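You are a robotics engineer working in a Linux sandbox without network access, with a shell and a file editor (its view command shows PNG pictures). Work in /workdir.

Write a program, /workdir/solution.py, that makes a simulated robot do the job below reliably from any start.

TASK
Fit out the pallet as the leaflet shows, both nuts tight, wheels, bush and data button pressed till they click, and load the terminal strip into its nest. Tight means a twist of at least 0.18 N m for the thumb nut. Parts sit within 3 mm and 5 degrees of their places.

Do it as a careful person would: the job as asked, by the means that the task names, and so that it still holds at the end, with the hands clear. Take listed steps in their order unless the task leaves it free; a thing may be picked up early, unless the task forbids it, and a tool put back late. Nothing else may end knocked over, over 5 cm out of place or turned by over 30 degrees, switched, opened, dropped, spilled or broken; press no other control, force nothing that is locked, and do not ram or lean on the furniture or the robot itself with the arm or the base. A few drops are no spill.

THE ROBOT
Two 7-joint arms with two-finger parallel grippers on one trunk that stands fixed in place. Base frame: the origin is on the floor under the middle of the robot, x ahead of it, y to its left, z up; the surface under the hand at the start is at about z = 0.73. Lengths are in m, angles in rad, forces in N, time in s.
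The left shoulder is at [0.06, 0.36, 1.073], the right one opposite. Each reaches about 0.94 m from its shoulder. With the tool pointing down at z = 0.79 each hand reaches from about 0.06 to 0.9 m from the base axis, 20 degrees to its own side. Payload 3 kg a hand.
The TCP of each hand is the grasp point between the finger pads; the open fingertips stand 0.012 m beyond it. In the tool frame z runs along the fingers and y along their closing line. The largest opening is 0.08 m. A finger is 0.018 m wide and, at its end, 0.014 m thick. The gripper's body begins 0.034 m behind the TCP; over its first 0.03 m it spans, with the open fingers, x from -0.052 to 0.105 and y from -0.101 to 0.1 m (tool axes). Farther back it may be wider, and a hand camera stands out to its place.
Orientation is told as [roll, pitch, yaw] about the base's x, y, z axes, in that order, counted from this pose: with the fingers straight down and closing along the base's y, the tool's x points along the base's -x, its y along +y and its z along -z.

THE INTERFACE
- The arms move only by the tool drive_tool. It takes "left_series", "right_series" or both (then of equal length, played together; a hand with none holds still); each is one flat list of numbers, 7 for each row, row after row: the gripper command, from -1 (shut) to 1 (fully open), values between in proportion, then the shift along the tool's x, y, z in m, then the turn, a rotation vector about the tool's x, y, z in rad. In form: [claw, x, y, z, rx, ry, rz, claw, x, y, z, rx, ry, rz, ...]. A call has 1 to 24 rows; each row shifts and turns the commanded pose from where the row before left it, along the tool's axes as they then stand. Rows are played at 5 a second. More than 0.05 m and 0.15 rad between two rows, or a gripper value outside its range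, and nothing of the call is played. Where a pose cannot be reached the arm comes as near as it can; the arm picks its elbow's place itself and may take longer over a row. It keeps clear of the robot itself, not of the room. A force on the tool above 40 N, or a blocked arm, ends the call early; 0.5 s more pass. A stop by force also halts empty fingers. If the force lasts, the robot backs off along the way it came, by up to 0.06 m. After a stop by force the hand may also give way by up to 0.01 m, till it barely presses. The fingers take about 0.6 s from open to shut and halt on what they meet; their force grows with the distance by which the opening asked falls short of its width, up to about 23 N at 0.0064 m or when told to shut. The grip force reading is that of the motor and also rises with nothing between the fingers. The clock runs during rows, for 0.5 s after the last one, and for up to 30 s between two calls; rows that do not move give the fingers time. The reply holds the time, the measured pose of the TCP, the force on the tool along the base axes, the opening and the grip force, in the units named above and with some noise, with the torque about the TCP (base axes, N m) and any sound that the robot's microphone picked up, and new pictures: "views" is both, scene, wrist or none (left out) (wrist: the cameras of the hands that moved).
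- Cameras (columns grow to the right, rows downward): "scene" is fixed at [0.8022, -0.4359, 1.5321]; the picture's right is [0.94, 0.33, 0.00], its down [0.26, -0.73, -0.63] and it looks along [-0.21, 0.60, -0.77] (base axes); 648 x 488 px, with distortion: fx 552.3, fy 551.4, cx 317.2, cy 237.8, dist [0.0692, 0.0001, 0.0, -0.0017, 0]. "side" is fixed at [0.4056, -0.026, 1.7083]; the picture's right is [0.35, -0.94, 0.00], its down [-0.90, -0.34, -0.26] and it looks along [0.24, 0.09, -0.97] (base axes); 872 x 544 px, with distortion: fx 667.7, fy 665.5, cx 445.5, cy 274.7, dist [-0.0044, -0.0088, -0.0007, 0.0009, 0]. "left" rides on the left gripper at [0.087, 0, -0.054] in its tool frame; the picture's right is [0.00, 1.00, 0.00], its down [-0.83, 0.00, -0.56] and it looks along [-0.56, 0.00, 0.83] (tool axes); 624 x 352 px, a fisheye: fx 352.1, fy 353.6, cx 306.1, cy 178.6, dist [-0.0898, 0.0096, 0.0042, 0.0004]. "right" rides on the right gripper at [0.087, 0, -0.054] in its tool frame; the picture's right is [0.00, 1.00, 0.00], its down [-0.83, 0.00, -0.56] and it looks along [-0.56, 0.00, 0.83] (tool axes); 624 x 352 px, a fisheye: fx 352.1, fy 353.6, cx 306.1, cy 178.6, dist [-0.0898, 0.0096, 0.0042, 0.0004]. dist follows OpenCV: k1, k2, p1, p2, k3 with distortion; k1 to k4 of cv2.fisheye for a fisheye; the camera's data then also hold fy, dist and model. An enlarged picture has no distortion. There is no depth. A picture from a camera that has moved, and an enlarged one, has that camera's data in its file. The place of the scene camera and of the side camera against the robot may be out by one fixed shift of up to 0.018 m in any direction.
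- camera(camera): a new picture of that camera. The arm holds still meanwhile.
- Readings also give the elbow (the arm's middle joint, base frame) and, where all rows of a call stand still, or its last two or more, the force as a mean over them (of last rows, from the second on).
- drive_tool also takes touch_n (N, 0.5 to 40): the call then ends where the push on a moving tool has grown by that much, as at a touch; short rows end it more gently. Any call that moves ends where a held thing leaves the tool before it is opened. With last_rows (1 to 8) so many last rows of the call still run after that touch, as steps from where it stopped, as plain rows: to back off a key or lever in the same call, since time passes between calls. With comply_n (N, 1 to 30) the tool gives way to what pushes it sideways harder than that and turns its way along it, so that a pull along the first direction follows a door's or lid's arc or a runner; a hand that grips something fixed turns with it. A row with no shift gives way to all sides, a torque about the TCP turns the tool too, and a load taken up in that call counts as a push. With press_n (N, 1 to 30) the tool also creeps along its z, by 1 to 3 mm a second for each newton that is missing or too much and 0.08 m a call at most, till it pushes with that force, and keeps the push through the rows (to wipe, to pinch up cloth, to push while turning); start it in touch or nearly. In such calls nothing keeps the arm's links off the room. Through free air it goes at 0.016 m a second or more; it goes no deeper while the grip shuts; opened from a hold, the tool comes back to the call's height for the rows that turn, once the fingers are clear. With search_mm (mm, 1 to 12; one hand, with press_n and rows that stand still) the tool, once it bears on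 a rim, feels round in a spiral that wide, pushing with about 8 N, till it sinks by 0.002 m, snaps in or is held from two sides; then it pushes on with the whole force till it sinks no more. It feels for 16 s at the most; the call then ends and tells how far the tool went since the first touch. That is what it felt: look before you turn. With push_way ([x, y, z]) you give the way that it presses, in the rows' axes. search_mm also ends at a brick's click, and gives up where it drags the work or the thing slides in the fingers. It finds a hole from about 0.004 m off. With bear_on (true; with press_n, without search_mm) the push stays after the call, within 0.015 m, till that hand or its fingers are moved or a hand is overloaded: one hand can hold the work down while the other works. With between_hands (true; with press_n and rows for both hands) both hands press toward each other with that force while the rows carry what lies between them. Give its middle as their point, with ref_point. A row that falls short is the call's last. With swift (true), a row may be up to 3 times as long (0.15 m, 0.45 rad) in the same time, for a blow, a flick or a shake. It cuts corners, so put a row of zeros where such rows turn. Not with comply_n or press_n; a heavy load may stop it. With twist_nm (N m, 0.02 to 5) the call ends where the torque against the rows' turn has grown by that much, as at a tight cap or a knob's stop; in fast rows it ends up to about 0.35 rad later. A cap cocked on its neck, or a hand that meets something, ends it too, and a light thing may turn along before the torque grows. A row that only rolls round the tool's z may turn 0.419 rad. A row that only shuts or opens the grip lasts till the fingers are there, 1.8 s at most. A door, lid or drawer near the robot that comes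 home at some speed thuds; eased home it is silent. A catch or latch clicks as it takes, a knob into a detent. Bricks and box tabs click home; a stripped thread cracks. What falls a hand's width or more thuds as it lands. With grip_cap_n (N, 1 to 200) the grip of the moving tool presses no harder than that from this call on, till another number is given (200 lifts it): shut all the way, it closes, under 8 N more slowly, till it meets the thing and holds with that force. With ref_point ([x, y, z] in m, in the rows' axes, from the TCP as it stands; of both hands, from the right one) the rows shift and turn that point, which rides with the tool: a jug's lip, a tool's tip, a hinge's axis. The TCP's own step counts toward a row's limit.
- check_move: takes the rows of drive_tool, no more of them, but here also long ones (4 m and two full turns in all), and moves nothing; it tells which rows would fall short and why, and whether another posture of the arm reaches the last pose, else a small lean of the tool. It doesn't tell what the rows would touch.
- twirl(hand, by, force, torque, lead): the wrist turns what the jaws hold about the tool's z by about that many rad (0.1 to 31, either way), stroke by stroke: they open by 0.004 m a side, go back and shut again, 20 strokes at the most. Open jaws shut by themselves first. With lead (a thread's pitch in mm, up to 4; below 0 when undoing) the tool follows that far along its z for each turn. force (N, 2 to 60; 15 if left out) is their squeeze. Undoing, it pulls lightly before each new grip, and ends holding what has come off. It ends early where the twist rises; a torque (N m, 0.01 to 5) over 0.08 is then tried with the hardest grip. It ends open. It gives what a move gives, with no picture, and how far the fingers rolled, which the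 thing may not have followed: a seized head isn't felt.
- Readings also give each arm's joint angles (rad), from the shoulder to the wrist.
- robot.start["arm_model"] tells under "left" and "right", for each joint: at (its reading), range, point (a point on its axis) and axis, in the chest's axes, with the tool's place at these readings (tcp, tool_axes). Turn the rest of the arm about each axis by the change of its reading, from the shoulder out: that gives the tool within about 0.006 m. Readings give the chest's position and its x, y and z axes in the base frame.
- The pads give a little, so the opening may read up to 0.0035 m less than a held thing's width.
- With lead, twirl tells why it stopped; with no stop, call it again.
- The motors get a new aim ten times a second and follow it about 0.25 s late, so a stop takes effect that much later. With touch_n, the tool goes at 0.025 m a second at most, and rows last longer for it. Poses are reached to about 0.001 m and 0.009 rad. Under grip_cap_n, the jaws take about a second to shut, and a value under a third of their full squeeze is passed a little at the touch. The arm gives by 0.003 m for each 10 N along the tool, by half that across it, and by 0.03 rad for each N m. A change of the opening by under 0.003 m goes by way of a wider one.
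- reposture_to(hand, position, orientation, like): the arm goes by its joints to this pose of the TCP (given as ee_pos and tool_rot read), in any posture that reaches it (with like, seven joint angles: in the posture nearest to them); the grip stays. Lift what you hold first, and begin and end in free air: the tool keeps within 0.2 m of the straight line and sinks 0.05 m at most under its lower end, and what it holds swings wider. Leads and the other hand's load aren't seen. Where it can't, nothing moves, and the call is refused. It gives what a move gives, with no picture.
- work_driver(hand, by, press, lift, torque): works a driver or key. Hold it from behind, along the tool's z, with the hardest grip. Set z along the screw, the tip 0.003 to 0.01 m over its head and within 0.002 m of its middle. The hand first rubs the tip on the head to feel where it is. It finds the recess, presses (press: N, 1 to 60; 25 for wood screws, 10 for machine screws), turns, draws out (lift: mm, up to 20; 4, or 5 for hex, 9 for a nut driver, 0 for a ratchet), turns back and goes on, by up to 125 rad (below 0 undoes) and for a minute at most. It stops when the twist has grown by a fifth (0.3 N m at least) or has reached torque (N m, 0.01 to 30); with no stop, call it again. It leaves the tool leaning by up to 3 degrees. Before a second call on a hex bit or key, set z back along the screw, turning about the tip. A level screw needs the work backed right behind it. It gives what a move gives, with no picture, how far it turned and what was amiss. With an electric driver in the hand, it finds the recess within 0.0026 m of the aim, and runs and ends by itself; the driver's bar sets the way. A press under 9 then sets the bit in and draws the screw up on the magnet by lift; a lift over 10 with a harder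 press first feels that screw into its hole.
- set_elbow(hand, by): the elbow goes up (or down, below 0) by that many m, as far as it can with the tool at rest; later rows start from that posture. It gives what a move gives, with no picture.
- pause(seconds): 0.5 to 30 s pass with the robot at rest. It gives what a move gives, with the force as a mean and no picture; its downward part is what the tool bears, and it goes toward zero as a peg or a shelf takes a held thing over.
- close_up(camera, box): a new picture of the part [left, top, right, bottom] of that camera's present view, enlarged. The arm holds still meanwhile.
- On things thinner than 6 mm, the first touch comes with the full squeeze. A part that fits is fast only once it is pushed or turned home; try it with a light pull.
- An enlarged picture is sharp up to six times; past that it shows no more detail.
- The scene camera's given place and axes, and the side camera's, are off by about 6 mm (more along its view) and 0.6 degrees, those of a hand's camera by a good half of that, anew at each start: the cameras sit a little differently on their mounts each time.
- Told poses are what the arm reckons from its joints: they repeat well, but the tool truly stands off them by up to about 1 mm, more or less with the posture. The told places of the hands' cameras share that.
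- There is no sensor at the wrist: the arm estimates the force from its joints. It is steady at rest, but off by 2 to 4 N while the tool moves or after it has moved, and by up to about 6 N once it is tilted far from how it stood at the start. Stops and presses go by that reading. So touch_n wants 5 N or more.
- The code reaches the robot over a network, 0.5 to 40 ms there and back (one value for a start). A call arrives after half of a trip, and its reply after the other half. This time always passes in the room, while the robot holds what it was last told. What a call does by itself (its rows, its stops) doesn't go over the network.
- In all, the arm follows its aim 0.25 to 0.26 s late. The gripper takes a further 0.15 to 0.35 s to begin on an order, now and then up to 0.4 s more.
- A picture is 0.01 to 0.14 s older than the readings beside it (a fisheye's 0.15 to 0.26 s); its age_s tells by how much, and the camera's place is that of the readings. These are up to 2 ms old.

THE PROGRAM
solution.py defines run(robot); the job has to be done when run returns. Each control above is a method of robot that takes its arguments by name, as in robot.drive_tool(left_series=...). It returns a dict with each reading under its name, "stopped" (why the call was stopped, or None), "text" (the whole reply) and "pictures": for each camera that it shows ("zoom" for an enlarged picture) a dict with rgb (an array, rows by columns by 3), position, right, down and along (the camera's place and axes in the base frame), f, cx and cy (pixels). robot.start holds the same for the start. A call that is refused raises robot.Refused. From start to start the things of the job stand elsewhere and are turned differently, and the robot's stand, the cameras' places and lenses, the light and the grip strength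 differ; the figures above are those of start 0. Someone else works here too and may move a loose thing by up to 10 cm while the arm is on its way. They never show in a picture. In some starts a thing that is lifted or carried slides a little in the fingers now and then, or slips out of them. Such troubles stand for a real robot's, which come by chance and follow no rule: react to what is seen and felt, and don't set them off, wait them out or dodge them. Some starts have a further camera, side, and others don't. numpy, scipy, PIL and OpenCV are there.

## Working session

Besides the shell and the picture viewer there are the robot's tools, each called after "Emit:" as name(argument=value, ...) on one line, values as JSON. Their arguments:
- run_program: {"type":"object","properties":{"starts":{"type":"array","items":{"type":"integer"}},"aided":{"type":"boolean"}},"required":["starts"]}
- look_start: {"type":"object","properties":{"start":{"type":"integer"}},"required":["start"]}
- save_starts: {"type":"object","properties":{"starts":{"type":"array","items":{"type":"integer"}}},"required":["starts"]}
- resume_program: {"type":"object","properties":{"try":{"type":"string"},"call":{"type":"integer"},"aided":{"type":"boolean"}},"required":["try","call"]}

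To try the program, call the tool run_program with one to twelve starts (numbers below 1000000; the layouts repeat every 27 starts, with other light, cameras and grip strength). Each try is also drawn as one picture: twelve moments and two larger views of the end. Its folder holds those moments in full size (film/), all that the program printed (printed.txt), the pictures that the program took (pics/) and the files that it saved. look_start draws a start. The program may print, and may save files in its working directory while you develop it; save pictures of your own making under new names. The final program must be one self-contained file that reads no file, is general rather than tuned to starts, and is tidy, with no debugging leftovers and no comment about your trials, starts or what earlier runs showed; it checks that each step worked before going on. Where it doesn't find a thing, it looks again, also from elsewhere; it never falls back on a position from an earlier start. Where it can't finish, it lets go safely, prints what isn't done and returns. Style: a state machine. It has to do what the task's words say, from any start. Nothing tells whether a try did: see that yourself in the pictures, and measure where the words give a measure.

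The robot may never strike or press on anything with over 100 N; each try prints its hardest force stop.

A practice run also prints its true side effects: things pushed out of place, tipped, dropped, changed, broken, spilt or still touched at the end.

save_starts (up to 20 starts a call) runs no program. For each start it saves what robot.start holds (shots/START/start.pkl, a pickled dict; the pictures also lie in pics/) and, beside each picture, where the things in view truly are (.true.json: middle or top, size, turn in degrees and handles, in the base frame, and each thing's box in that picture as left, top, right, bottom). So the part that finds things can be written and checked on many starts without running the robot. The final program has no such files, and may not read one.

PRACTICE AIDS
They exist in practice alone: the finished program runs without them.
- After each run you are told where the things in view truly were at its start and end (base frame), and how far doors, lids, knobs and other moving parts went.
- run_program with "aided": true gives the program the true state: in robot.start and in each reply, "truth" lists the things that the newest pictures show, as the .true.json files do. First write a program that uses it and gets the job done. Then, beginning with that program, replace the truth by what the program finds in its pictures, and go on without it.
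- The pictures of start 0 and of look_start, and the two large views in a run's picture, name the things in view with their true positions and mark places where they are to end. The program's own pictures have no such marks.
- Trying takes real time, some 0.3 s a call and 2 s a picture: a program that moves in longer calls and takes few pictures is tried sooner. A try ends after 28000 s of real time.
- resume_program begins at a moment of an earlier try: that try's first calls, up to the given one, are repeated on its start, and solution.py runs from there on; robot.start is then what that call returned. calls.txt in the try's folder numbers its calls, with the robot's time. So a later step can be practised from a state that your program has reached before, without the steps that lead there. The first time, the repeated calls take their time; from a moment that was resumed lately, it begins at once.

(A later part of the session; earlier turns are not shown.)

Emit:
run_program(starts=[108,110,112,116,119,121,124,128,130,131,132,133], aided=true)

```text
start 108: the program crashed; ended at 22 s after 21 calls; force stops 1, the hardest at 40 N; side effects: none; picture: runs/020_start108/film.png
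truly, at the start (base frame, m): steel dowel middle [0.63, 0.145, 0.758], turned -90.0 degrees; steel dowel middle [0.695, 0.145, 0.758], turned -90.0 degrees; nest block middle [0.78, 0.215, 0.748], turned -90.0 degrees; sensor flag middle [0.7, -0.13, 0.757], turned -90.0 degrees; terminal strip middle [0.77, -0.144, 0.748], turned -17.0 degrees; corner wheel middle [0.867, 0.344, 0.736], turned 55.0 degrees; corner wheel middle [0.694, 0.405, 0.736], turned -44.0 degrees; corner wheel middle [0.607, 0.403, 0.736], turned 102.0 degrees; corner wheel middle [0.562, 0.181, 0.742], turned 148.0 degrees; thumb nut middle [0.659, -0.153, 0.747], turned 78.0 degrees; thumb nut middle [0.554, -0.008, 0.738], turned 100.0 degrees; index bush middle [0.622, -0.051, 0.75], turned 171.0 degrees; data button middle [0.604, -0.204, 0.75], turned 3.0 degrees; blue hose plug middle [0.682, -0.424, 0.747], turned -112.0 degrees; pallet kit board middle [0.7, 0.01, 0.741], turned -90.0 degrees; pallet plate middle [0.74, 0.01, 0.763], turned -90.0 degrees
truly, at the end (base frame, m): steel dowel middle [0.63, 0.145, 0.758], turned -90.0 degrees; steel dowel middle [0.695, 0.145, 0.758], turned -90.0 degrees; nest block middle [0.78, 0.215, 0.748], turned -90.0 degrees; sensor flag middle [0.7, -0.13, 0.757], turned -90.0 degrees; terminal strip middle [0.77, -0.144, 0.748], turned -17.0 degrees; corner wheel middle [0.867, 0.344, 0.736], turned 55.0 degrees; corner wheel middle [0.694, 0.405, 0.736], turned -44.0 degrees; corner wheel middle [0.607, 0.403, 0.736], turned 102.0 degrees; corner wheel middle [0.562, 0.181, 0.742], turned 148.0 degrees; thumb nut middle [0.659, -0.153, 0.747], turned 78.0 degrees; thumb nut middle [0.554, -0.008, 0.738], turned 100.0 degrees; index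 bush middle [0.622, -0.051, 0.75], turned 171.0 degrees; data button middle [0.604, -0.204, 0.75], turned 3.0 degrees; blue hose plug middle [0.682, -0.424, 0.747], turned -112.0 degrees; red hose plug middle [0.727, -0.424, 0.747], turned -112.0 degrees
Traceback (most recent call last):
  File "solution.py", line 22, in run
    a.move(raised(a.aim,0.06),park(a))
    ~~~~~~^^^^^^^^^^^^^^^^^^^^^^^^^^^^
  File "<string>", line 534, in move
<run_path>.Mishap: the left arm was stopped: stopped in row 15 (left hand): the force on the tool passed its limit at 40 N (the readings are from after the stop); the commanded pose is now the measured one

start 110: the program crashed; ended at 31 s after 34 calls; force stops 0; side effects: none; picture: runs/020_start110/film.png
truly, at the start (base frame, m): steel dowel middle [0.63, 0.245, 0.758], turned -90.0 degrees; steel dowel middle [0.695, 0.245, 0.758], turned -90.0 degrees; nest block middle [0.78, 0.315, 0.748], turned -90.0 degrees; sensor flag middle [0.7, -0.03, 0.757], turned -90.0 degrees; terminal strip middle [0.79, -0.159, 0.748], turned 130.0 degrees; corner wheel middle [0.602, 0.176, 0.746], turned -2.0 degrees; corner wheel middle [0.632, 0.04, 0.746], turned 122.0 degrees; corner wheel middle [0.858, 0.358, 0.736], turned 80.0 degrees; corner wheel middle [0.716, 0.381, 0.746], turned 60.0 degrees; thumb nut middle [0.616, 0.113, 0.747], turned 8.0 degrees; thumb nut middle [0.624, -0.157, 0.747], turned 41.0 degrees; index bush middle [0.703, -0.255, 0.739], turned -7.0 degrees; data button middle [0.575, 0.067, 0.75], turned 98.0 degrees; blue hose plug middle [0.682, -0.324, 0.747], turned -112.0 degrees; red hose plug middle [0.727, -0.324, 0.747], turned -112.0 degrees; pallet kit board middle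 [0.7, 0.11, 0.741], turned -90.0 degrees
truly, at the end (base frame, m): steel dowel middle [0.63, 0.245, 0.758], turned -90.0 degrees; steel dowel middle [0.695, 0.245, 0.758], turned -90.0 degrees; nest block middle [0.78, 0.315, 0.748], turned -90.0 degrees; sensor flag middle [0.7, -0.03, 0.757], turned -90.0 degrees; terminal strip middle [0.79, -0.159, 0.748], turned 130.0 degrees; corner wheel middle [0.602, 0.176, 0.746], turned -2.0 degrees; corner wheel middle [0.632, 0.04, 0.746], turned 122.0 degrees; corner wheel middle [0.858, 0.358, 0.736], turned 80.0 degrees; corner wheel middle [0.716, 0.381, 0.746], turned 60.0 degrees; thumb nut middle [0.616, 0.113, 0.747], turned 8.0 degrees; thumb nut middle [0.624, -0.157, 0.747], turned 41.0 degrees; index bush middle [0.703, -0.255, 0.739], turned -7.0 degrees; data button middle [0.575, 0.067, 0.75], turned 98.0 degrees; pallet plate middle [0.74, 0.11, 0.763], turned -90.0 degrees; pallet kit board middle [0.7, 0.11, 0.741], turned -90.0 degrees; pallet leaflet middle [0.934, 0.11, 0.863], turned -90.0 degrees
Traceback (most recent call last):
  File "solution.py", line 21, in run
    a.move(a.looking_at(P,0.21,tool_rotation(yaw*a.side,lean)),settle=4); keep(a,a.close_up(P,0.1),'pallet',P)
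    ~~~~~~^^^^^^^^^^^^^^^^^^^^^^^^^^^^^^^^^^^^^^^^^^^^^^^^^^^^^^^^^^^^^^
  File "<string>", line 534, in move
<run_path>.Mishap: the right arm was stopped: out of reach

start 112: the program crashed; ended at 12 s after 15 calls; force stops 0; side effects: none; picture: runs/020_start112/film.png
truly, at the start (base frame, m): steel dowel middle [0.73, 0.195, 0.758], turned -90.0 degrees; steel dowel middle [0.795, 0.195, 0.758], turned -90.0 degrees; nest block middle [0.82, 0.296, 0.748], turned 98.0 degrees; sensor flag middle [0.8, -0.08, 0.757], turned -90.0 degrees; terminal strip middle [0.866, -0.148, 0.748], turned 144.0 degrees; corner wheel middle [0.679, 0.333, 0.746], turned 98.0 degrees; corner wheel middle [0.674, 0.379, 0.742], turned 146.0 degrees; corner wheel middle [0.694, 0.101, 0.746], turned 179.0 degrees; corner wheel middle [0.653, 0.149, 0.736], turned 178.0 degrees; thumb nut middle [0.85, -0.232, 0.747], turned -142.0 degrees; thumb nut middle [0.703, -0.205, 0.747], turned -142.0 degrees; index bush middle [0.656, -0.062, 0.74], turned 80.0 degrees; data button middle [0.755, -0.277, 0.74], turned 116.0 degrees; blue hose plug middle [0.782, -0.374, 0.747], turned -112.0 degrees; red hose plug middle [0.827, -0.374, 0.747], turned -112.0 degrees; pallet kit board middle [0.8, 0.06, 0.741], turned -90.0 degrees
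truly, at the end (base frame, m): steel dowel middle [0.73, 0.195, 0.758], turned -90.0 degrees; steel dowel middle [0.795, 0.195, 0.758], turned -90.0 degrees; nest block middle [0.82, 0.296, 0.748], turned 98.0 degrees; sensor flag middle [0.8, -0.08, 0.757], turned -90.0 degrees; terminal strip middle [0.866, -0.148, 0.748], turned 144.0 degrees; corner wheel middle [0.679, 0.333, 0.746], turned 98.0 degrees; corner wheel middle [0.674, 0.379, 0.742], turned 146.0 degrees; corner wheel middle [0.694, 0.101, 0.746], turned 179.0 degrees; corner wheel middle [0.653, 0.149, 0.736], turned 178.0 degrees; thumb nut middle [0.85, -0.232, 0.747], turned -142.0 degrees; thumb nut middle [0.703, -0.205, 0.747], turned -142.0 degrees; index bush middle [0.656, -0.062, 0.74], turned 80.0 degrees; data button middle [0.755, -0.277, 0.74], turned 116.0 degrees; pallet plate middle [0.84, 0.06, 0.763], turned -90.0 degrees; pallet kit board middle [0.8, 0.06, 0.741], turned -90.0 degrees; pallet leaflet middle [1.045, 0.08, 0.863], turned -90.0 degrees
Traceback (most recent call last):
  File "solution.py", line 21, in run
    a.move(a.looking_at(P,0.21,tool_rotation(yaw*a.side,lean)),settle=4); keep(a,a.close_up(P,0.1),'pallet',P)
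    ~~~~~~^^^^^^^^^^^^^^^^^^^^^^^^^^^^^^^^^^^^^^^^^^^^^^^^^^^^^^^^^^^^^^
  File "<string>", line 534, in move
<run_path>.Mishap: the left arm was stopped: out of reach

start 116: the program crashed; ended at 22 s after 21 calls; force stops 1, the hardest at 40 N; side effects: none; picture: runs/020_start116/film.png
truly, at the start (base frame, m): steel dowel middle [0.68, 0.145, 0.758], turned -90.0 degrees; steel dowel middle [0.745, 0.145, 0.758], turned -90.0 degrees; nest block middle [0.836, 0.336, 0.746], turned -75.0 degrees; sensor flag middle [0.75, -0.13, 0.757], turned -90.0 degrees; terminal strip middle [0.699, -0.31, 0.746], turned 142.0 degrees; corner wheel middle [0.639, 0.118, 0.746], turned 10.0 degrees; corner wheel middle [0.628, 0.186, 0.746], turned 93.0 degrees; corner wheel middle [0.611, 0.246, 0.741], turned 78.0 degrees; corner wheel middle [0.851, 0.207, 0.746], turned 126.0 degrees; thumb nut middle [0.778, -0.16, 0.747], turned -90.0 degrees; thumb nut middle [0.809, -0.309, 0.742], turned -51.0 degrees; index bush middle [0.609, -0.022, 0.74], turned 160.0 degrees; data button middle [0.682, 0.003, 0.75], turned 44.0 degrees; blue hose plug middle [0.732, -0.424, 0.747], turned -112.0 degrees; red hose plug middle [0.777, -0.424, 0.747], turned -112.0 degrees; pallet kit board middle [0.75, 0.01, 0.741], turned -90.0 degrees
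truly, at the end (base frame, m): steel dowel middle [0.68, 0.145, 0.758], turned -90.0 degrees; steel dowel middle [0.745, 0.145, 0.758], turned -90.0 degrees; nest block middle [0.836, 0.336, 0.746], turned -75.0 degrees; sensor flag middle [0.75, -0.13, 0.757], turned -90.0 degrees; terminal strip middle [0.699, -0.31, 0.746], turned 142.0 degrees; corner wheel middle [0.639, 0.118, 0.746], turned 10.0 degrees; corner wheel middle [0.628, 0.186, 0.746], turned 93.0 degrees; corner wheel middle [0.611, 0.246, 0.741], turned 78.0 degrees; corner wheel middle [0.851, 0.207, 0.746], turned 126.0 degrees; thumb nut middle [0.778, -0.16, 0.747], turned -90.0 degrees; thumb nut middle [0.809, -0.309, 0.742], turned -51.0 degrees; index bush middle [0.609, -0.022, 0.74], turned 160.0 degrees; data button middle [0.682, 0.003, 0.75], turned 44.0 degrees; blue hose plug middle [0.732, -0.424, 0.747], turned -112.0 degrees
Traceback (most recent call last):
  File "solution.py", line 22, in run
    a.move(raised(a.aim,0.06),park(a))
    ~~~~~~^^^^^^^^^^^^^^^^^^^^^^^^^^^^
  File "<string>", line 534, in move
<run_path>.Mishap: the left arm was stopped: stopped in row 16 (left hand): the force on the tool passed its limit at 40 N (the readings are from after the stop); the commanded pose is now the measured one

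start 119: the program crashed; ended at 23 s after 22 calls; force stops 1, the hardest at 40 N; side effects: none; picture: runs/020_start119/film.png
truly, at the start (base frame, m): steel dowel middle [0.63, 0.145, 0.758], turned -90.0 degrees; steel dowel middle [0.695, 0.145, 0.758], turned -90.0 degrees; nest block middle [0.78, 0.215, 0.748], turned -90.0 degrees; sensor flag middle [0.7, -0.13, 0.757], turned -90.0 degrees; terminal strip middle [0.626, -0.214, 0.748], turned -99.0 degrees; corner wheel middle [0.689, 0.229, 0.746], turned 129.0 degrees; corner wheel middle [0.806, 0.377, 0.736], turned -161.0 degrees; corner wheel middle [0.695, 0.28, 0.746], turned -90.0 degrees; corner wheel middle [0.695, 0.364, 0.736], turned 18.0 degrees; thumb nut middle [0.635, -0.337, 0.738], turned 144.0 degrees; thumb nut middle [0.559, -0.053, 0.739], turned -23.0 degrees; index bush middle [0.614, 0.064, 0.75], turned -64.0 degrees; data button middle [0.761, -0.195, 0.75], turned 54.0 degrees; blue hose plug middle [0.682, -0.424, 0.747], turned -112.0 degrees; red hose plug middle [0.727, -0.424, 0.747], turned -112.0 degrees; pallet plate middle [0.74, 0.01, 0.763], turned -90.0 degrees
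truly, at the end (base frame, m): steel dowel middle [0.63, 0.145, 0.758], turned -90.0 degrees; steel dowel middle [0.695, 0.145, 0.758], turned -90.0 degrees; nest block middle [0.78, 0.215, 0.748], turned -90.0 degrees; sensor flag middle [0.7, -0.13, 0.757], turned -90.0 degrees; terminal strip middle [0.626, -0.214, 0.748], turned -99.0 degrees; corner wheel middle [0.689, 0.229, 0.746], turned 129.0 degrees; corner wheel middle [0.806, 0.377, 0.736], turned -161.0 degrees; corner wheel middle [0.695, 0.28, 0.746], turned -90.0 degrees; corner wheel middle [0.695, 0.364, 0.736], turned 18.0 degrees; thumb nut middle [0.635, -0.337, 0.738], turned 144.0 degrees; thumb nut middle [0.559, -0.053, 0.739], turned -23.0 degrees; index bush middle [0.614, 0.064, 0.75], turned -64.0 degrees; data button middle [0.761, -0.195, 0.75], turned 54.0 degrees; blue hose plug middle [0.682, -0.424, 0.747], turned -112.0 degrees; red hose plug middle [0.727, -0.424, 0.747], turned -112.0 degrees
Traceback (most recent call last):
  File "solution.py", line 22, in run
    a.move(raised(a.aim,0.06),park(a))
    ~~~~~~^^^^^^^^^^^^^^^^^^^^^^^^^^^^
  File "<string>", line 534, in move
<run_path>.Mishap: the left arm was stopped: stopped in row 15 (left hand): the force on the tool passed its limit at 40 N (the readings are from after the stop); the commanded pose is now the measured one

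start 121: the program ran to its end; ended at 43 s after 40 calls; force stops 0; side effects: none; picture: runs/020_start121/film.png
truly, at the start (base frame, m): steel dowel middle [0.63, 0.195, 0.758], turned -90.0 degrees; steel dowel middle [0.695, 0.195, 0.758], turned -90.0 degrees; nest block middle [0.799, 0.374, 0.748], turned 71.0 degrees; sensor flag middle [0.7, -0.08, 0.757], turned -90.0 degrees; terminal strip middle [0.827, -0.195, 0.748], turned 174.0 degrees; corner wheel middle [0.624, 0.248, 0.746], turned -142.0 degrees; corner wheel middle [0.576, 0.025, 0.746], turned -29.0 degrees; corner wheel middle [0.693, 0.237, 0.746], turned 116.0 degrees; corner wheel middle [0.637, 0.149, 0.746], turned 130.0 degrees; thumb nut middle [0.663, -0.229, 0.747], turned -120.0 degrees; thumb nut middle [0.561, -0.046, 0.739], turned 179.0 degrees; index bush middle [0.782, -0.268, 0.74], turned 47.0 degrees; data button middle [0.547, -0.147, 0.74], turned -20.0 degrees; blue hose plug middle [0.682, -0.374, 0.747], turned -112.0 degrees; red hose plug middle [0.727, -0.374, 0.747], turned -112.0 degrees; pallet kit board middle [0.7, 0.06, 0.741], turned -90.0 degrees
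truly, at the end (base frame, m): steel dowel middle [0.63, 0.195, 0.758], turned -90.0 degrees; steel dowel middle [0.695, 0.195, 0.758], turned -90.0 degrees; nest block middle [0.799, 0.374, 0.748], turned 71.0 degrees; sensor flag middle [0.7, -0.08, 0.757], turned -90.0 degrees; terminal strip middle [0.827, -0.195, 0.748], turned 174.0 degrees; corner wheel middle [0.624, 0.248, 0.746], turned -142.0 degrees; corner wheel middle [0.576, 0.025, 0.746], turned -29.0 degrees; corner wheel middle [0.693, 0.237, 0.746], turned 116.0 degrees; corner wheel middle [0.637, 0.149, 0.746], turned 130.0 degrees; thumb nut middle [0.663, -0.229, 0.747], turned -120.0 degrees; thumb nut middle [0.561, -0.046, 0.739], turned 179.0 degrees; index bush middle [0.782, -0.268, 0.74], turned 47.0 degrees; data button middle [0.547, -0.147, 0.74], turned -20.0 degrees; blue hose plug middle [0.682, -0.374, 0.747], turned -112.0 degrees; red hose plug middle [0.727, -0.374, 0.747], turned -112.0 degrees

start 124: the program crashed; ended at 30 s after 32 calls; force stops 0; side effects: none; picture: runs/020_start124/film.png
truly, at the start (base frame, m): steel dowel middle [0.68, 0.195, 0.758], turned -90.0 degrees; steel dowel middle [0.745, 0.195, 0.758], turned -90.0 degrees; nest block middle [0.83, 0.265, 0.748], turned -90.0 degrees; sensor flag middle [0.75, -0.08, 0.757], turned -90.0 degrees; terminal strip middle [0.724, -0.28, 0.738], turned -2.0 degrees; corner wheel middle [0.613, 0.262, 0.742], turned -52.0 degrees; corner wheel middle [0.731, 0.405, 0.736], turned 65.0 degrees; corner wheel middle [0.604, 0.339, 0.736], turned -31.0 degrees; corner wheel middle [0.683, 0.473, 0.736], turned 169.0 degrees; thumb nut middle [0.64, -0.089, 0.747], turned 101.0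 degrees; thumb nut middle [0.612, 0.108, 0.742], turned 56.0 degrees; index bush middle [0.873, -0.219, 0.75], turned 126.0 degrees; data button middle [0.594, -0.192, 0.74], turned -85.0 degrees; blue hose plug middle [0.732, -0.374, 0.747], turned -112.0 degrees; red hose plug middle [0.777, -0.374, 0.747], turned -112.0 degrees; pallet kit board middle [0.75, 0.06, 0.741], turned -90.0 degrees
truly, at the end (base frame, m): steel dowel middle [0.68, 0.195, 0.758], turned -90.0 degrees; steel dowel middle [0.745, 0.195, 0.758], turned -90.0 degrees; nest block middle [0.83, 0.265, 0.748], turned -90.0 degrees; sensor flag middle [0.75, -0.08, 0.757], turned -90.0 degrees; terminal strip middle [0.724, -0.28, 0.738], turned -2.0 degrees; corner wheel middle [0.613, 0.262, 0.742], turned -52.0 degrees; corner wheel middle [0.731, 0.405, 0.736], turned 65.0 degrees; corner wheel middle [0.604, 0.339, 0.736], turned -31.0 degrees; corner wheel middle [0.683, 0.473, 0.736], turned 169.0 degrees; thumb nut middle [0.64, -0.089, 0.747], turned 101.0 degrees; thumb nut middle [0.612, 0.108, 0.742], turned 56.0 degrees; index bush middle [0.873, -0.219, 0.75], turned 126.0 degrees; data button middle [0.594, -0.192, 0.74], turned -85.0 degrees; pallet plate middle [0.79, 0.06, 0.763], turned -90.0 degrees; pallet kit board middle [0.75, 0.06, 0.741], turned -90.0 degrees; pallet leaflet middle [0.984, 0.06, 0.863], turned -90.0 degrees
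Traceback (most recent call last):
  File "solution.py", line 21, in run
    a.move(a.looking_at(P,0.21,tool_rotation(yaw*a.side,lean)),settle=4); keep(a,a.close_up(P,0.1),'pallet',P)
    ~~~~~~^^^^^^^^^^^^^^^^^^^^^^^^^^^^^^^^^^^^^^^^^^^^^^^^^^^^^^^^^^^^^^
  File "<string>", line 534, in move
<run_path>.Mishap: the right arm was stopped: out of reach

start 128: the program crashed; ended at 22 s after 21 calls; force stops 1, the hardest at 40 N; side effects: none; picture: runs/020_start128/film.png
truly, at the start (base frame, m): steel dowel middle [0.68, 0.145, 0.758], turned -90.0 degrees; steel dowel middle [0.745, 0.145, 0.758], turned -90.0 degrees; nest block middle [0.83, 0.215, 0.748], turned -90.0 degrees; sensor flag middle [0.75, -0.13, 0.757], turned -90.0 degrees; terminal strip middle [0.781, -0.308, 0.747], turned -41.0 degrees; corner wheel middle [0.903, 0.364, 0.736], turned -173.0 degrees; corner wheel middle [0.657, 0.098, 0.746], turned 170.0 degrees; corner wheel middle [0.632, 0.183, 0.746], turned 66.0 degrees; corner wheel middle [0.684, 0.044, 0.746], turned -169.0 degrees; thumb nut middle [0.594, 0.074, 0.738], turned 58.0 degrees; thumb nut middle [0.769, -0.181, 0.747], turned 47.0 degrees; index bush middle [0.673, -0.349, 0.739], turned 152.0 degrees; data button middle [0.602, -0.227, 0.74], turned 151.0 degrees; pallet kit board middle [0.75, 0.01, 0.741], turned -90.0 degrees; pallet plate middle [0.79, 0.01, 0.763], turned -90.0 degrees; blue hose plug middle [0.732, -0.424, 0.747], turned -112.0 degrees
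truly, at the end (base frame, m): steel dowel middle [0.68, 0.145, 0.758], turned -90.0 degrees; steel dowel middle [0.745, 0.145, 0.758], turned -90.0 degrees; nest block middle [0.83, 0.215, 0.748], turned -90.0 degrees; sensor flag middle [0.75, -0.13, 0.757], turned -90.0 degrees; terminal strip middle [0.781, -0.308, 0.747], turned -41.0 degrees; corner wheel middle [0.903, 0.364, 0.736], turned -173.0 degrees; corner wheel middle [0.657, 0.098, 0.746], turned 170.0 degrees; corner wheel middle [0.632, 0.183, 0.746], turned 66.0 degrees; corner wheel middle [0.684, 0.044, 0.746], turned -169.0 degrees; thumb nut middle [0.594, 0.074, 0.738], turned 58.0 degrees; thumb nut middle [0.769, -0.181, 0.747], turned 47.0 degrees; index bush middle [0.673, -0.349, 0.739], turned 152.0 degrees; data button middle [0.602, -0.227, 0.74], turned 151.0 degrees; blue hose plug middle [0.732, -0.424, 0.747], turned -112.0 degrees
Traceback (most recent call last):
  File "solution.py", line 22, in run
    a.move(raised(a.aim,0.06),park(a))
    ~~~~~~^^^^^^^^^^^^^^^^^^^^^^^^^^^^
  File "<string>", line 534, in move
<run_path>.Mishap: the left arm was stopped: stopped in row 16 (left hand): the force on the tool passed its limit at 40 N (the readings are from after the stop); the commanded pose is now the measured one

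start 130: the program crashed; ended at 30 s after 32 calls; force stops 0; side effects: none; picture: runs/020_start130/film.png
truly, at the start (base frame, m): steel dowel middle [0.68, 0.195, 0.758], turned -90.0 degrees; steel dowel middle [0.745, 0.195, 0.758], turned -90.0 degrees; nest block middle [0.83, 0.265, 0.748], turned -90.0 degrees; sensor flag middle [0.75, -0.08, 0.757], turned -90.0 degrees; terminal strip middle [0.656, -0.303, 0.738], turned 118.0 degrees; corner wheel middle [0.628, 0.451, 0.736], turned 61.0 degrees; corner wheel middle [0.688, 0.439, 0.736], turned 49.0 degrees; corner wheel middle [0.746, 0.254, 0.746], turned 177.0 degrees; corner wheel middle [0.611, -0.036, 0.742], turned -12.0 degrees; thumb nut middle [0.597, 0.148, 0.738], turned -129.0 degrees; thumb nut middle [0.792, -0.248, 0.747], turned -10.0 degrees; index bush middle [0.596, -0.115, 0.739], turned -90.0 degrees; data button middle [0.592, -0.156, 0.74], turned -123.0 degrees; pallet kit board middle [0.75, 0.06, 0.741], turned -90.0 degrees; pallet plate middle [0.79, 0.06, 0.763], turned -90.0 degrees; blue hose plug middle [0.732, -0.374, 0.747], turned -112.0 degrees
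truly, at the end (base frame, m): steel dowel middle [0.68, 0.195, 0.758], turned -90.0 degrees; steel dowel middle [0.745, 0.195, 0.758], turned -90.0 degrees; nest block middle [0.83, 0.265, 0.748], turned -90.0 degrees; sensor flag middle [0.75, -0.08, 0.757], turned -90.0 degrees; terminal strip middle [0.656, -0.303, 0.738], turned 118.0 degrees; corner wheel middle [0.628, 0.451, 0.736], turned 61.0 degrees; corner wheel middle [0.688, 0.439, 0.736], turned 49.0 degrees; corner wheel middle [0.746, 0.254, 0.746], turned 177.0 degrees; corner wheel middle [0.611, -0.036, 0.742], turned -12.0 degrees; thumb nut middle [0.597, 0.148, 0.738], turned -129.0 degrees; thumb nut middle [0.792, -0.248, 0.747], turned -10.0 degrees; index bush middle [0.596, -0.115, 0.739], turned -90.0 degrees; data button middle [0.592, -0.156, 0.74], turned -123.0 degrees; pallet plate middle [0.79, 0.06, 0.763], turned -90.0 degrees; pallet kit board middle [0.75, 0.06, 0.741], turned -90.0 degrees; pallet leaflet middle [0.988, 0.119, 0.863], turned -89.0 degrees
Traceback (most recent call last):
  File "solution.py", line 21, in run
    a.move(a.looking_at(P,0.21,tool_rotation(yaw*a.side,lean)),settle=4); keep(a,a.close_up(P,0.1),'pallet',P)
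    ~~~~~~^^^^^^^^^^^^^^^^^^^^^^^^^^^^^^^^^^^^^^^^^^^^^^^^^^^^^^^^^^^^^^
  File "<string>", line 534, in move
<run_path>.Mishap: the right arm was stopped: out of reach

start 131: the program crashed; ended at 10 s after 13 calls; force stops 0; side effects: none; picture: runs/020_start131/film.png
truly, at the start (base frame, m): steel dowel middle [0.73, 0.145, 0.758], turned -90.0 degrees; steel dowel middle [0.795, 0.145, 0.758], turned -90.0 degrees; nest block middle [0.88, 0.215, 0.748], turned -90.0 degrees; sensor flag middle [0.8, -0.13, 0.757], turned -90.0 degrees; terminal strip middle [0.709, -0.003, 0.748], turned 38.0 degrees; corner wheel middle [0.656, 0.115, 0.736], turned -45.0 degrees; corner wheel middle [0.655, 0.066, 0.736], turned -154.0 degrees; corner wheel middle [0.783, 0.327, 0.742], turned 169.0 degrees; corner wheel middle [0.648, 0.219, 0.736], turned -161.0 degrees; thumb nut middle [0.653, -0.209, 0.738], turned -165.0 degrees; thumb nut middle [0.645, -0.126, 0.738], turned 63.0 degrees; index bush middle [0.86, -0.099, 0.75], turned -19.0 degrees; data button middle [0.648, -0.259, 0.742], turned -102.0 degrees; blue hose plug middle [0.782, -0.424, 0.747], turned -112.0 degrees; red hose plug middle [0.827, -0.424, 0.747], turned -112.0 degrees; pallet kit board middle [0.8, 0.01, 0.741], turned -90.0 degrees
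truly, at the end (base frame, m): steel dowel middle [0.73, 0.145, 0.758], turned -90.0 degrees; steel dowel middle [0.795, 0.145, 0.758], turned -90.0 degrees; nest block middle [0.88, 0.215, 0.748], turned -90.0 degrees; sensor flag middle [0.8, -0.13, 0.757], turned -90.0 degrees; terminal strip middle [0.709, -0.003, 0.748], turned 38.0 degrees; corner wheel middle [0.656, 0.115, 0.736], turned -45.0 degrees; corner wheel middle [0.655, 0.066, 0.736], turned -154.0 degrees; corner wheel middle [0.783, 0.327, 0.742], turned 169.0 degrees; corner wheel middle [0.648, 0.219, 0.736], turned -161.0 degrees; thumb nut middle [0.653, -0.209, 0.738], turned -165.0 degrees; thumb nut middle [0.645, -0.126, 0.738], turned 63.0 degrees; index bush middle [0.86, -0.099, 0.75], turned -19.0 degrees; data button middle [0.648, -0.259, 0.742], turned -102.0 degrees; pallet plate middle [0.84, 0.01, 0.763], turned -90.0 degrees; pallet kit board middle [0.8, 0.01, 0.741], turned -90.0 degrees; pallet leaflet middle [1.034, 0.01, 0.863], turned -90.0 degrees
Traceback (most recent call last):
  File "solution.py", line 21, in run
    a.move(a.looking_at(P,0.21,tool_rotation(yaw*a.side,lean)),settle=4); keep(a,a.close_up(P,0.1),'pallet',P)
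    ~~~~~~^^^^^^^^^^^^^^^^^^^^^^^^^^^^^^^^^^^^^^^^^^^^^^^^^^^^^^^^^^^^^^
  File "<string>", line 534, in move
<run_path>.Mishap: the left arm was stopped: out of reach

start 132: the program crashed; ended at 34 s after 34 calls; force stops 0; side effects: none; picture: runs/020_start132/film.png
truly, at the start (base frame, m): steel dowel middle [0.63, 0.245, 0.758], turned -90.0 degrees; steel dowel middle [0.695, 0.245, 0.758], turned -90.0 degrees; nest block middle [0.732, 0.357, 0.748], turned 135.0 degrees; sensor flag middle [0.7, -0.03, 0.757], turned -90.0 degrees; terminal strip middle [0.626, 0.118, 0.748], turned 118.0 degrees; corner wheel middle [0.563, 0.401, 0.742], turned 23.0 degrees; corner wheel middle [0.635, 0.51, 0.736], turned -131.0 degrees; corner wheel middle [0.562, 0.226, 0.742], turned 46.0 degrees; corner wheel middle [0.584, 0.315, 0.746], turned -18.0 degrees; thumb nut middle [0.667, -0.114, 0.747], turned 154.0 degrees; thumb nut middle [0.839, -0.148, 0.741], turned 102.0 degrees; index bush middle [0.772, -0.043, 0.75], turned -125.0 degrees; data button middle [0.772, -0.16, 0.75], turned 170.0 degrees; blue hose plug middle [0.682, -0.324, 0.747], turned -112.0 degrees; red hose plug middle [0.727, -0.324, 0.747], turned -112.0 degrees; pallet plate middle [0.74, 0.11, 0.763], turned -90.0 degrees
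truly, at the end (base frame, m): steel dowel middle [0.63, 0.245, 0.758], turned -90.0 degrees; steel dowel middle [0.695, 0.245, 0.758], turned -90.0 degrees; nest block middle [0.732, 0.357, 0.748], turned 135.0 degrees; sensor flag middle [0.7, -0.03, 0.757], turned -90.0 degrees; terminal strip middle [0.626, 0.118, 0.748], turned 118.0 degrees; corner wheel middle [0.563, 0.401, 0.742], turned 23.0 degrees; corner wheel middle [0.635, 0.51, 0.736], turned -131.0 degrees; corner wheel middle [0.562, 0.226, 0.742], turned 46.0 degrees; corner wheel middle [0.584, 0.315, 0.746], turned -18.0 degrees; thumb nut middle [0.667, -0.114, 0.747], turned 154.0 degrees; thumb nut middle [0.839, -0.148, 0.741], turned 102.0 degrees; index bush middle [0.772, -0.043, 0.75], turned -125.0 degrees; data button middle [0.772, -0.16, 0.75], turned 170.0 degrees; pallet plate middle [0.74, 0.11, 0.763], turned -90.0 degrees; pallet kit board middle [0.7, 0.11, 0.741], turned -90.0 degrees; pallet leaflet middle [0.94, 0.106, 0.863], turned -90.0 degrees
Traceback (most recent call last):
  File "solution.py", line 21, in run
    a.move(a.looking_at(P,0.21,tool_rotation(yaw*a.side,lean)),settle=4); keep(a,a.close_up(P,0.1),'pallet',P)
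    ~~~~~~^^^^^^^^^^^^^^^^^^^^^^^^^^^^^^^^^^^^^^^^^^^^^^^^^^^^^^^^^^^^^^
  File "<string>", line 534, in move
<run_path>.Mishap: the right arm was stopped: out of reach

start 133: the program crashed; ended at 31 s after 32 calls; force stops 0; side effects: none; picture: runs/020_start133/film.png
truly, at the start (base frame, m): steel dowel middle [0.68, 0.245, 0.758], turned -90.0 degrees; steel dowel middle [0.745, 0.245, 0.758], turned -90.0 degrees; nest block middle [0.83, 0.315, 0.748], turned -90.0 degrees; sensor flag middle [0.75, -0.03, 0.757], turned -90.0 degrees; terminal strip middle [0.644, -0.227, 0.738], turned 162.0 degrees; corner wheel middle [0.688, 0.185, 0.746], turned 124.0 degrees; corner wheel middle [0.643, 0.273, 0.746], turned 65.0 degrees; corner wheel middle [0.594, 0.142, 0.736], turned 117.0 degrees; corner wheel middle [0.734, 0.285, 0.746], turned -45.0 degrees; thumb nut middle [0.787, -0.002, 0.747], turned -160.0 degrees; thumb nut middle [0.609, 0.005, 0.739], turned -72.0 degrees; index bush middle [0.684, -0.123, 0.75], turned 75.0 degrees; data button middle [0.595, -0.106, 0.74], turned 102.0 degrees; blue hose plug middle [0.732, -0.324, 0.747], turned -112.0 degrees; pallet kit board middle [0.75, 0.11, 0.741], turned -90.0 degrees; red hose plug middle [0.777, -0.324, 0.747], turned -112.0 degrees
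truly, at the end (base frame, m): steel dowel middle [0.68, 0.245, 0.758], turned -90.0 degrees; steel dowel middle [0.745, 0.245, 0.758], turned -90.0 degrees; nest block middle [0.83, 0.315, 0.748], turned -90.0 degrees; sensor flag middle [0.75, -0.03, 0.757], turned -90.0 degrees; terminal strip middle [0.644, -0.227, 0.738], turned 162.0 degrees; corner wheel middle [0.688, 0.185, 0.746], turned 124.0 degrees; corner wheel middle [0.643, 0.273, 0.746], turned 65.0 degrees; corner wheel middle [0.594, 0.142, 0.736], turned 117.0 degrees; corner wheel middle [0.734, 0.285, 0.746], turned -45.0 degrees; thumb nut middle [0.787, -0.002, 0.747], turned -160.0 degrees; thumb nut middle [0.609, 0.005, 0.739], turned -72.0 degrees; index bush middle [0.684, -0.123, 0.75], turned 75.0 degrees; data button middle [0.595, -0.106, 0.74], turned 102.0 degrees; pallet plate middle [0.79, 0.11, 0.763], turned -90.0 degrees; pallet kit board middle [0.75, 0.11, 0.741], turned -90.0 degrees; pallet leaflet middle [0.984, 0.11, 0.863], turned -90.0 degrees
Traceback (most recent call last):
  File "solution.py", line 21, in run
    a.move(a.looking_at(P,0.21,tool_rotation(yaw*a.side,lean)),settle=4); keep(a,a.close_up(P,0.1),'pallet',P)
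    ~~~~~~^^^^^^^^^^^^^^^^^^^^^^^^^^^^^^^^^^^^^^^^^^^^^^^^^^^^^^^^^^^^^^
  File "<string>", line 534, in move
<run_path>.Mishap: the right arm was stopped: out of reach
```

```bash
cd /workdir; ls -d --full-time runs/020* | cut -c30-; du -sh runs
```

```text
 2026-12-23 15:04:15.444993406 +0000 runs/020_start108
 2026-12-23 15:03:55.980992585 +0000 runs/020_start110
 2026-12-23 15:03:11.304990701 +0000 runs/020_start112
 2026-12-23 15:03:48.976992290 +0000 runs/020_start116
 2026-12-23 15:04:16.848993465 +0000 runs/020_start119
 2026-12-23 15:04:43.344994583 +0000 runs/020_start121
 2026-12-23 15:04:12.352993276 +0000 runs/020_start124
 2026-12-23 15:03:56.016992587 +0000 runs/020_start128
 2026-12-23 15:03:44.136992086 +0000 runs/020_start130
 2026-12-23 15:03:07.088990523 +0000 runs/020_start131
 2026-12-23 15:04:35.284994243 +0000 runs/020_start132
 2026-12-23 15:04:09.960993175 +0000 runs/020_start133
455M	runs
```

```bash
cd /workdir; ls; ls runs | tail -30; wc -l src/*; cat dev.py; cat solution.py
```

```text
__pycache__
ba.py
built.py
dev.py
lib0.py
mos.py
pics
runs
shots
solution.py
src
start0
t1.py
t2.py
t3.py
t4.py
t5.py
t6.py
tab.py
v
xl.py
007_start0
007_start1
008_start0
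009_start0
010_start0
011_start0
012_start0
013_start0
014_start0
015_start0
016_start18
016_start23
016_start3
016_start4
017_start18
017_start4
018_start0
019_start0
020_start108
020_start110
020_start112
020_start116
020_start119
020_start121
020_start124
020_start128
020_start130
020_start131
020_start132
020_start133
   96 src/a_geometry.py
  180 src/b_shapes.py
  176 src/c_vision.py
  101 src/d_arm.py
  553 total
"""development helpers: loads the src parts into one namespace"""
import glob,os
def load(upto='z'):
    src=''.join(open(f).read() for f in sorted(glob.glob('/workdir/src/*.py')) if os.path.basename(f)[0]<=upto)
    open('/workdir/built.py','w').write(src)
    return src
def overlay(view,items,scale=1,gain=1.4):
    import cv2,numpy as np
    im=cv2.convertScaleAbs(cv2.resize(view.rgb,None,fx=scale,fy=scale,interpolation=cv2.INTER_CUBIC),alpha=gain)
    cols=[(255,0,255),(0,255,255),(255,255,0),(0,255,0)]
    for k,(shape,where) in enumerate(items):
        _,px,_=view.edge_samples(shape,where)
        for u in (px+.5)*scale-.5: cv2.circle(im,tuple(np.round(u*16).astype(int).tolist()),12,cols[k%4],-1,cv2.LINE_AA,4)
    return im
def sheet(ims,name,cols=3):
    import cv2,numpy as np
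    H=max(i.shape[0] for i in ims); W=max(i.shape[1] for i in ims)
    ims=[np.pad(i,((0,H-i.shape[0]),(0,W-i.shape[1]),(0,0))) for i in ims]
    while len(ims)%cols: ims.append(ims[0]*0)
    cv2.imwrite(name,np.vstack([np.hstack(ims[i:i+cols]) for i in range(0,len(ims),cols)])[:,:,::-1])
if __name__=='__main__': load()
import sys,pickle; sys.path.insert(0,'/workdir')
import dev; exec(dev.load('d'))
def run(robot):
    rd=dict(robot.start,sounds=[]); A={h:Arm(robot,h,rd) for h in HANDS}; out=[]
    f=[t for t in robot.start['truth'] if 'flag' in t['name']][0]['centre']; c,y0=f[0],f[1]+0.14
    P=np.array([c+0.04,y0,0.757]); T=list(robot.start['truth'])
    def keep(a,v,tag,P=None):
        p=dict(v.picture); p['rgb']=cv2.imencode('.png',p['rgb'],[cv2.IMWRITE_PNG_COMPRESSION,1])[1]; out.append(dict(h=a.hand,pic=p,tag=tag,P=P,tool=a.pose,op=a.opening))
    park=lambda a:pose([0.42,0.5*a.side,1.03],tool_rotation(0))
    A['right'].move(park(A['right']))
    for a,ys in ((A['left'],(0.42,0.16)),(A['right'],(-0.3,-0.06))):
        R=tool_rotation(0,-12*DEG)
        for k,y in enumerate(ys):
            a.move(pose(np.array([0.56,y,1.09])-R@a.mount[:3,3],R),settle=4)
            keep(a,a.overview(),'survey')
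            lo,hi={0.42:(0.29,1),0.16:(0.05,0.29),-0.06:(-0.18,0.05),-0.3:(-1,-0.18)}[y]
            for t in T:
                if lo<=t['centre'][1]<hi and not any(w in t['name'] for w in('hose','board','pallet')):
                    keep(a,a.close_up(np.array(t['centre']),max(t['size'])/2+0.02),t['name'],t)
        for yaw,lean in ((0,0),(0.7,0),(-0.4,0.3),(-1.2,0)):
            a.move(a.looking_at(P,0.21,tool_rotation(yaw*a.side,lean)),settle=4); keep(a,a.close_up(P,0.1),'pallet',P)
        a.move(raised(a.aim,0.06),park(a))
    pickle.dump(dict(views=out,truth=T,c=c,y0=y0),open('survey.pkl','wb'))
```

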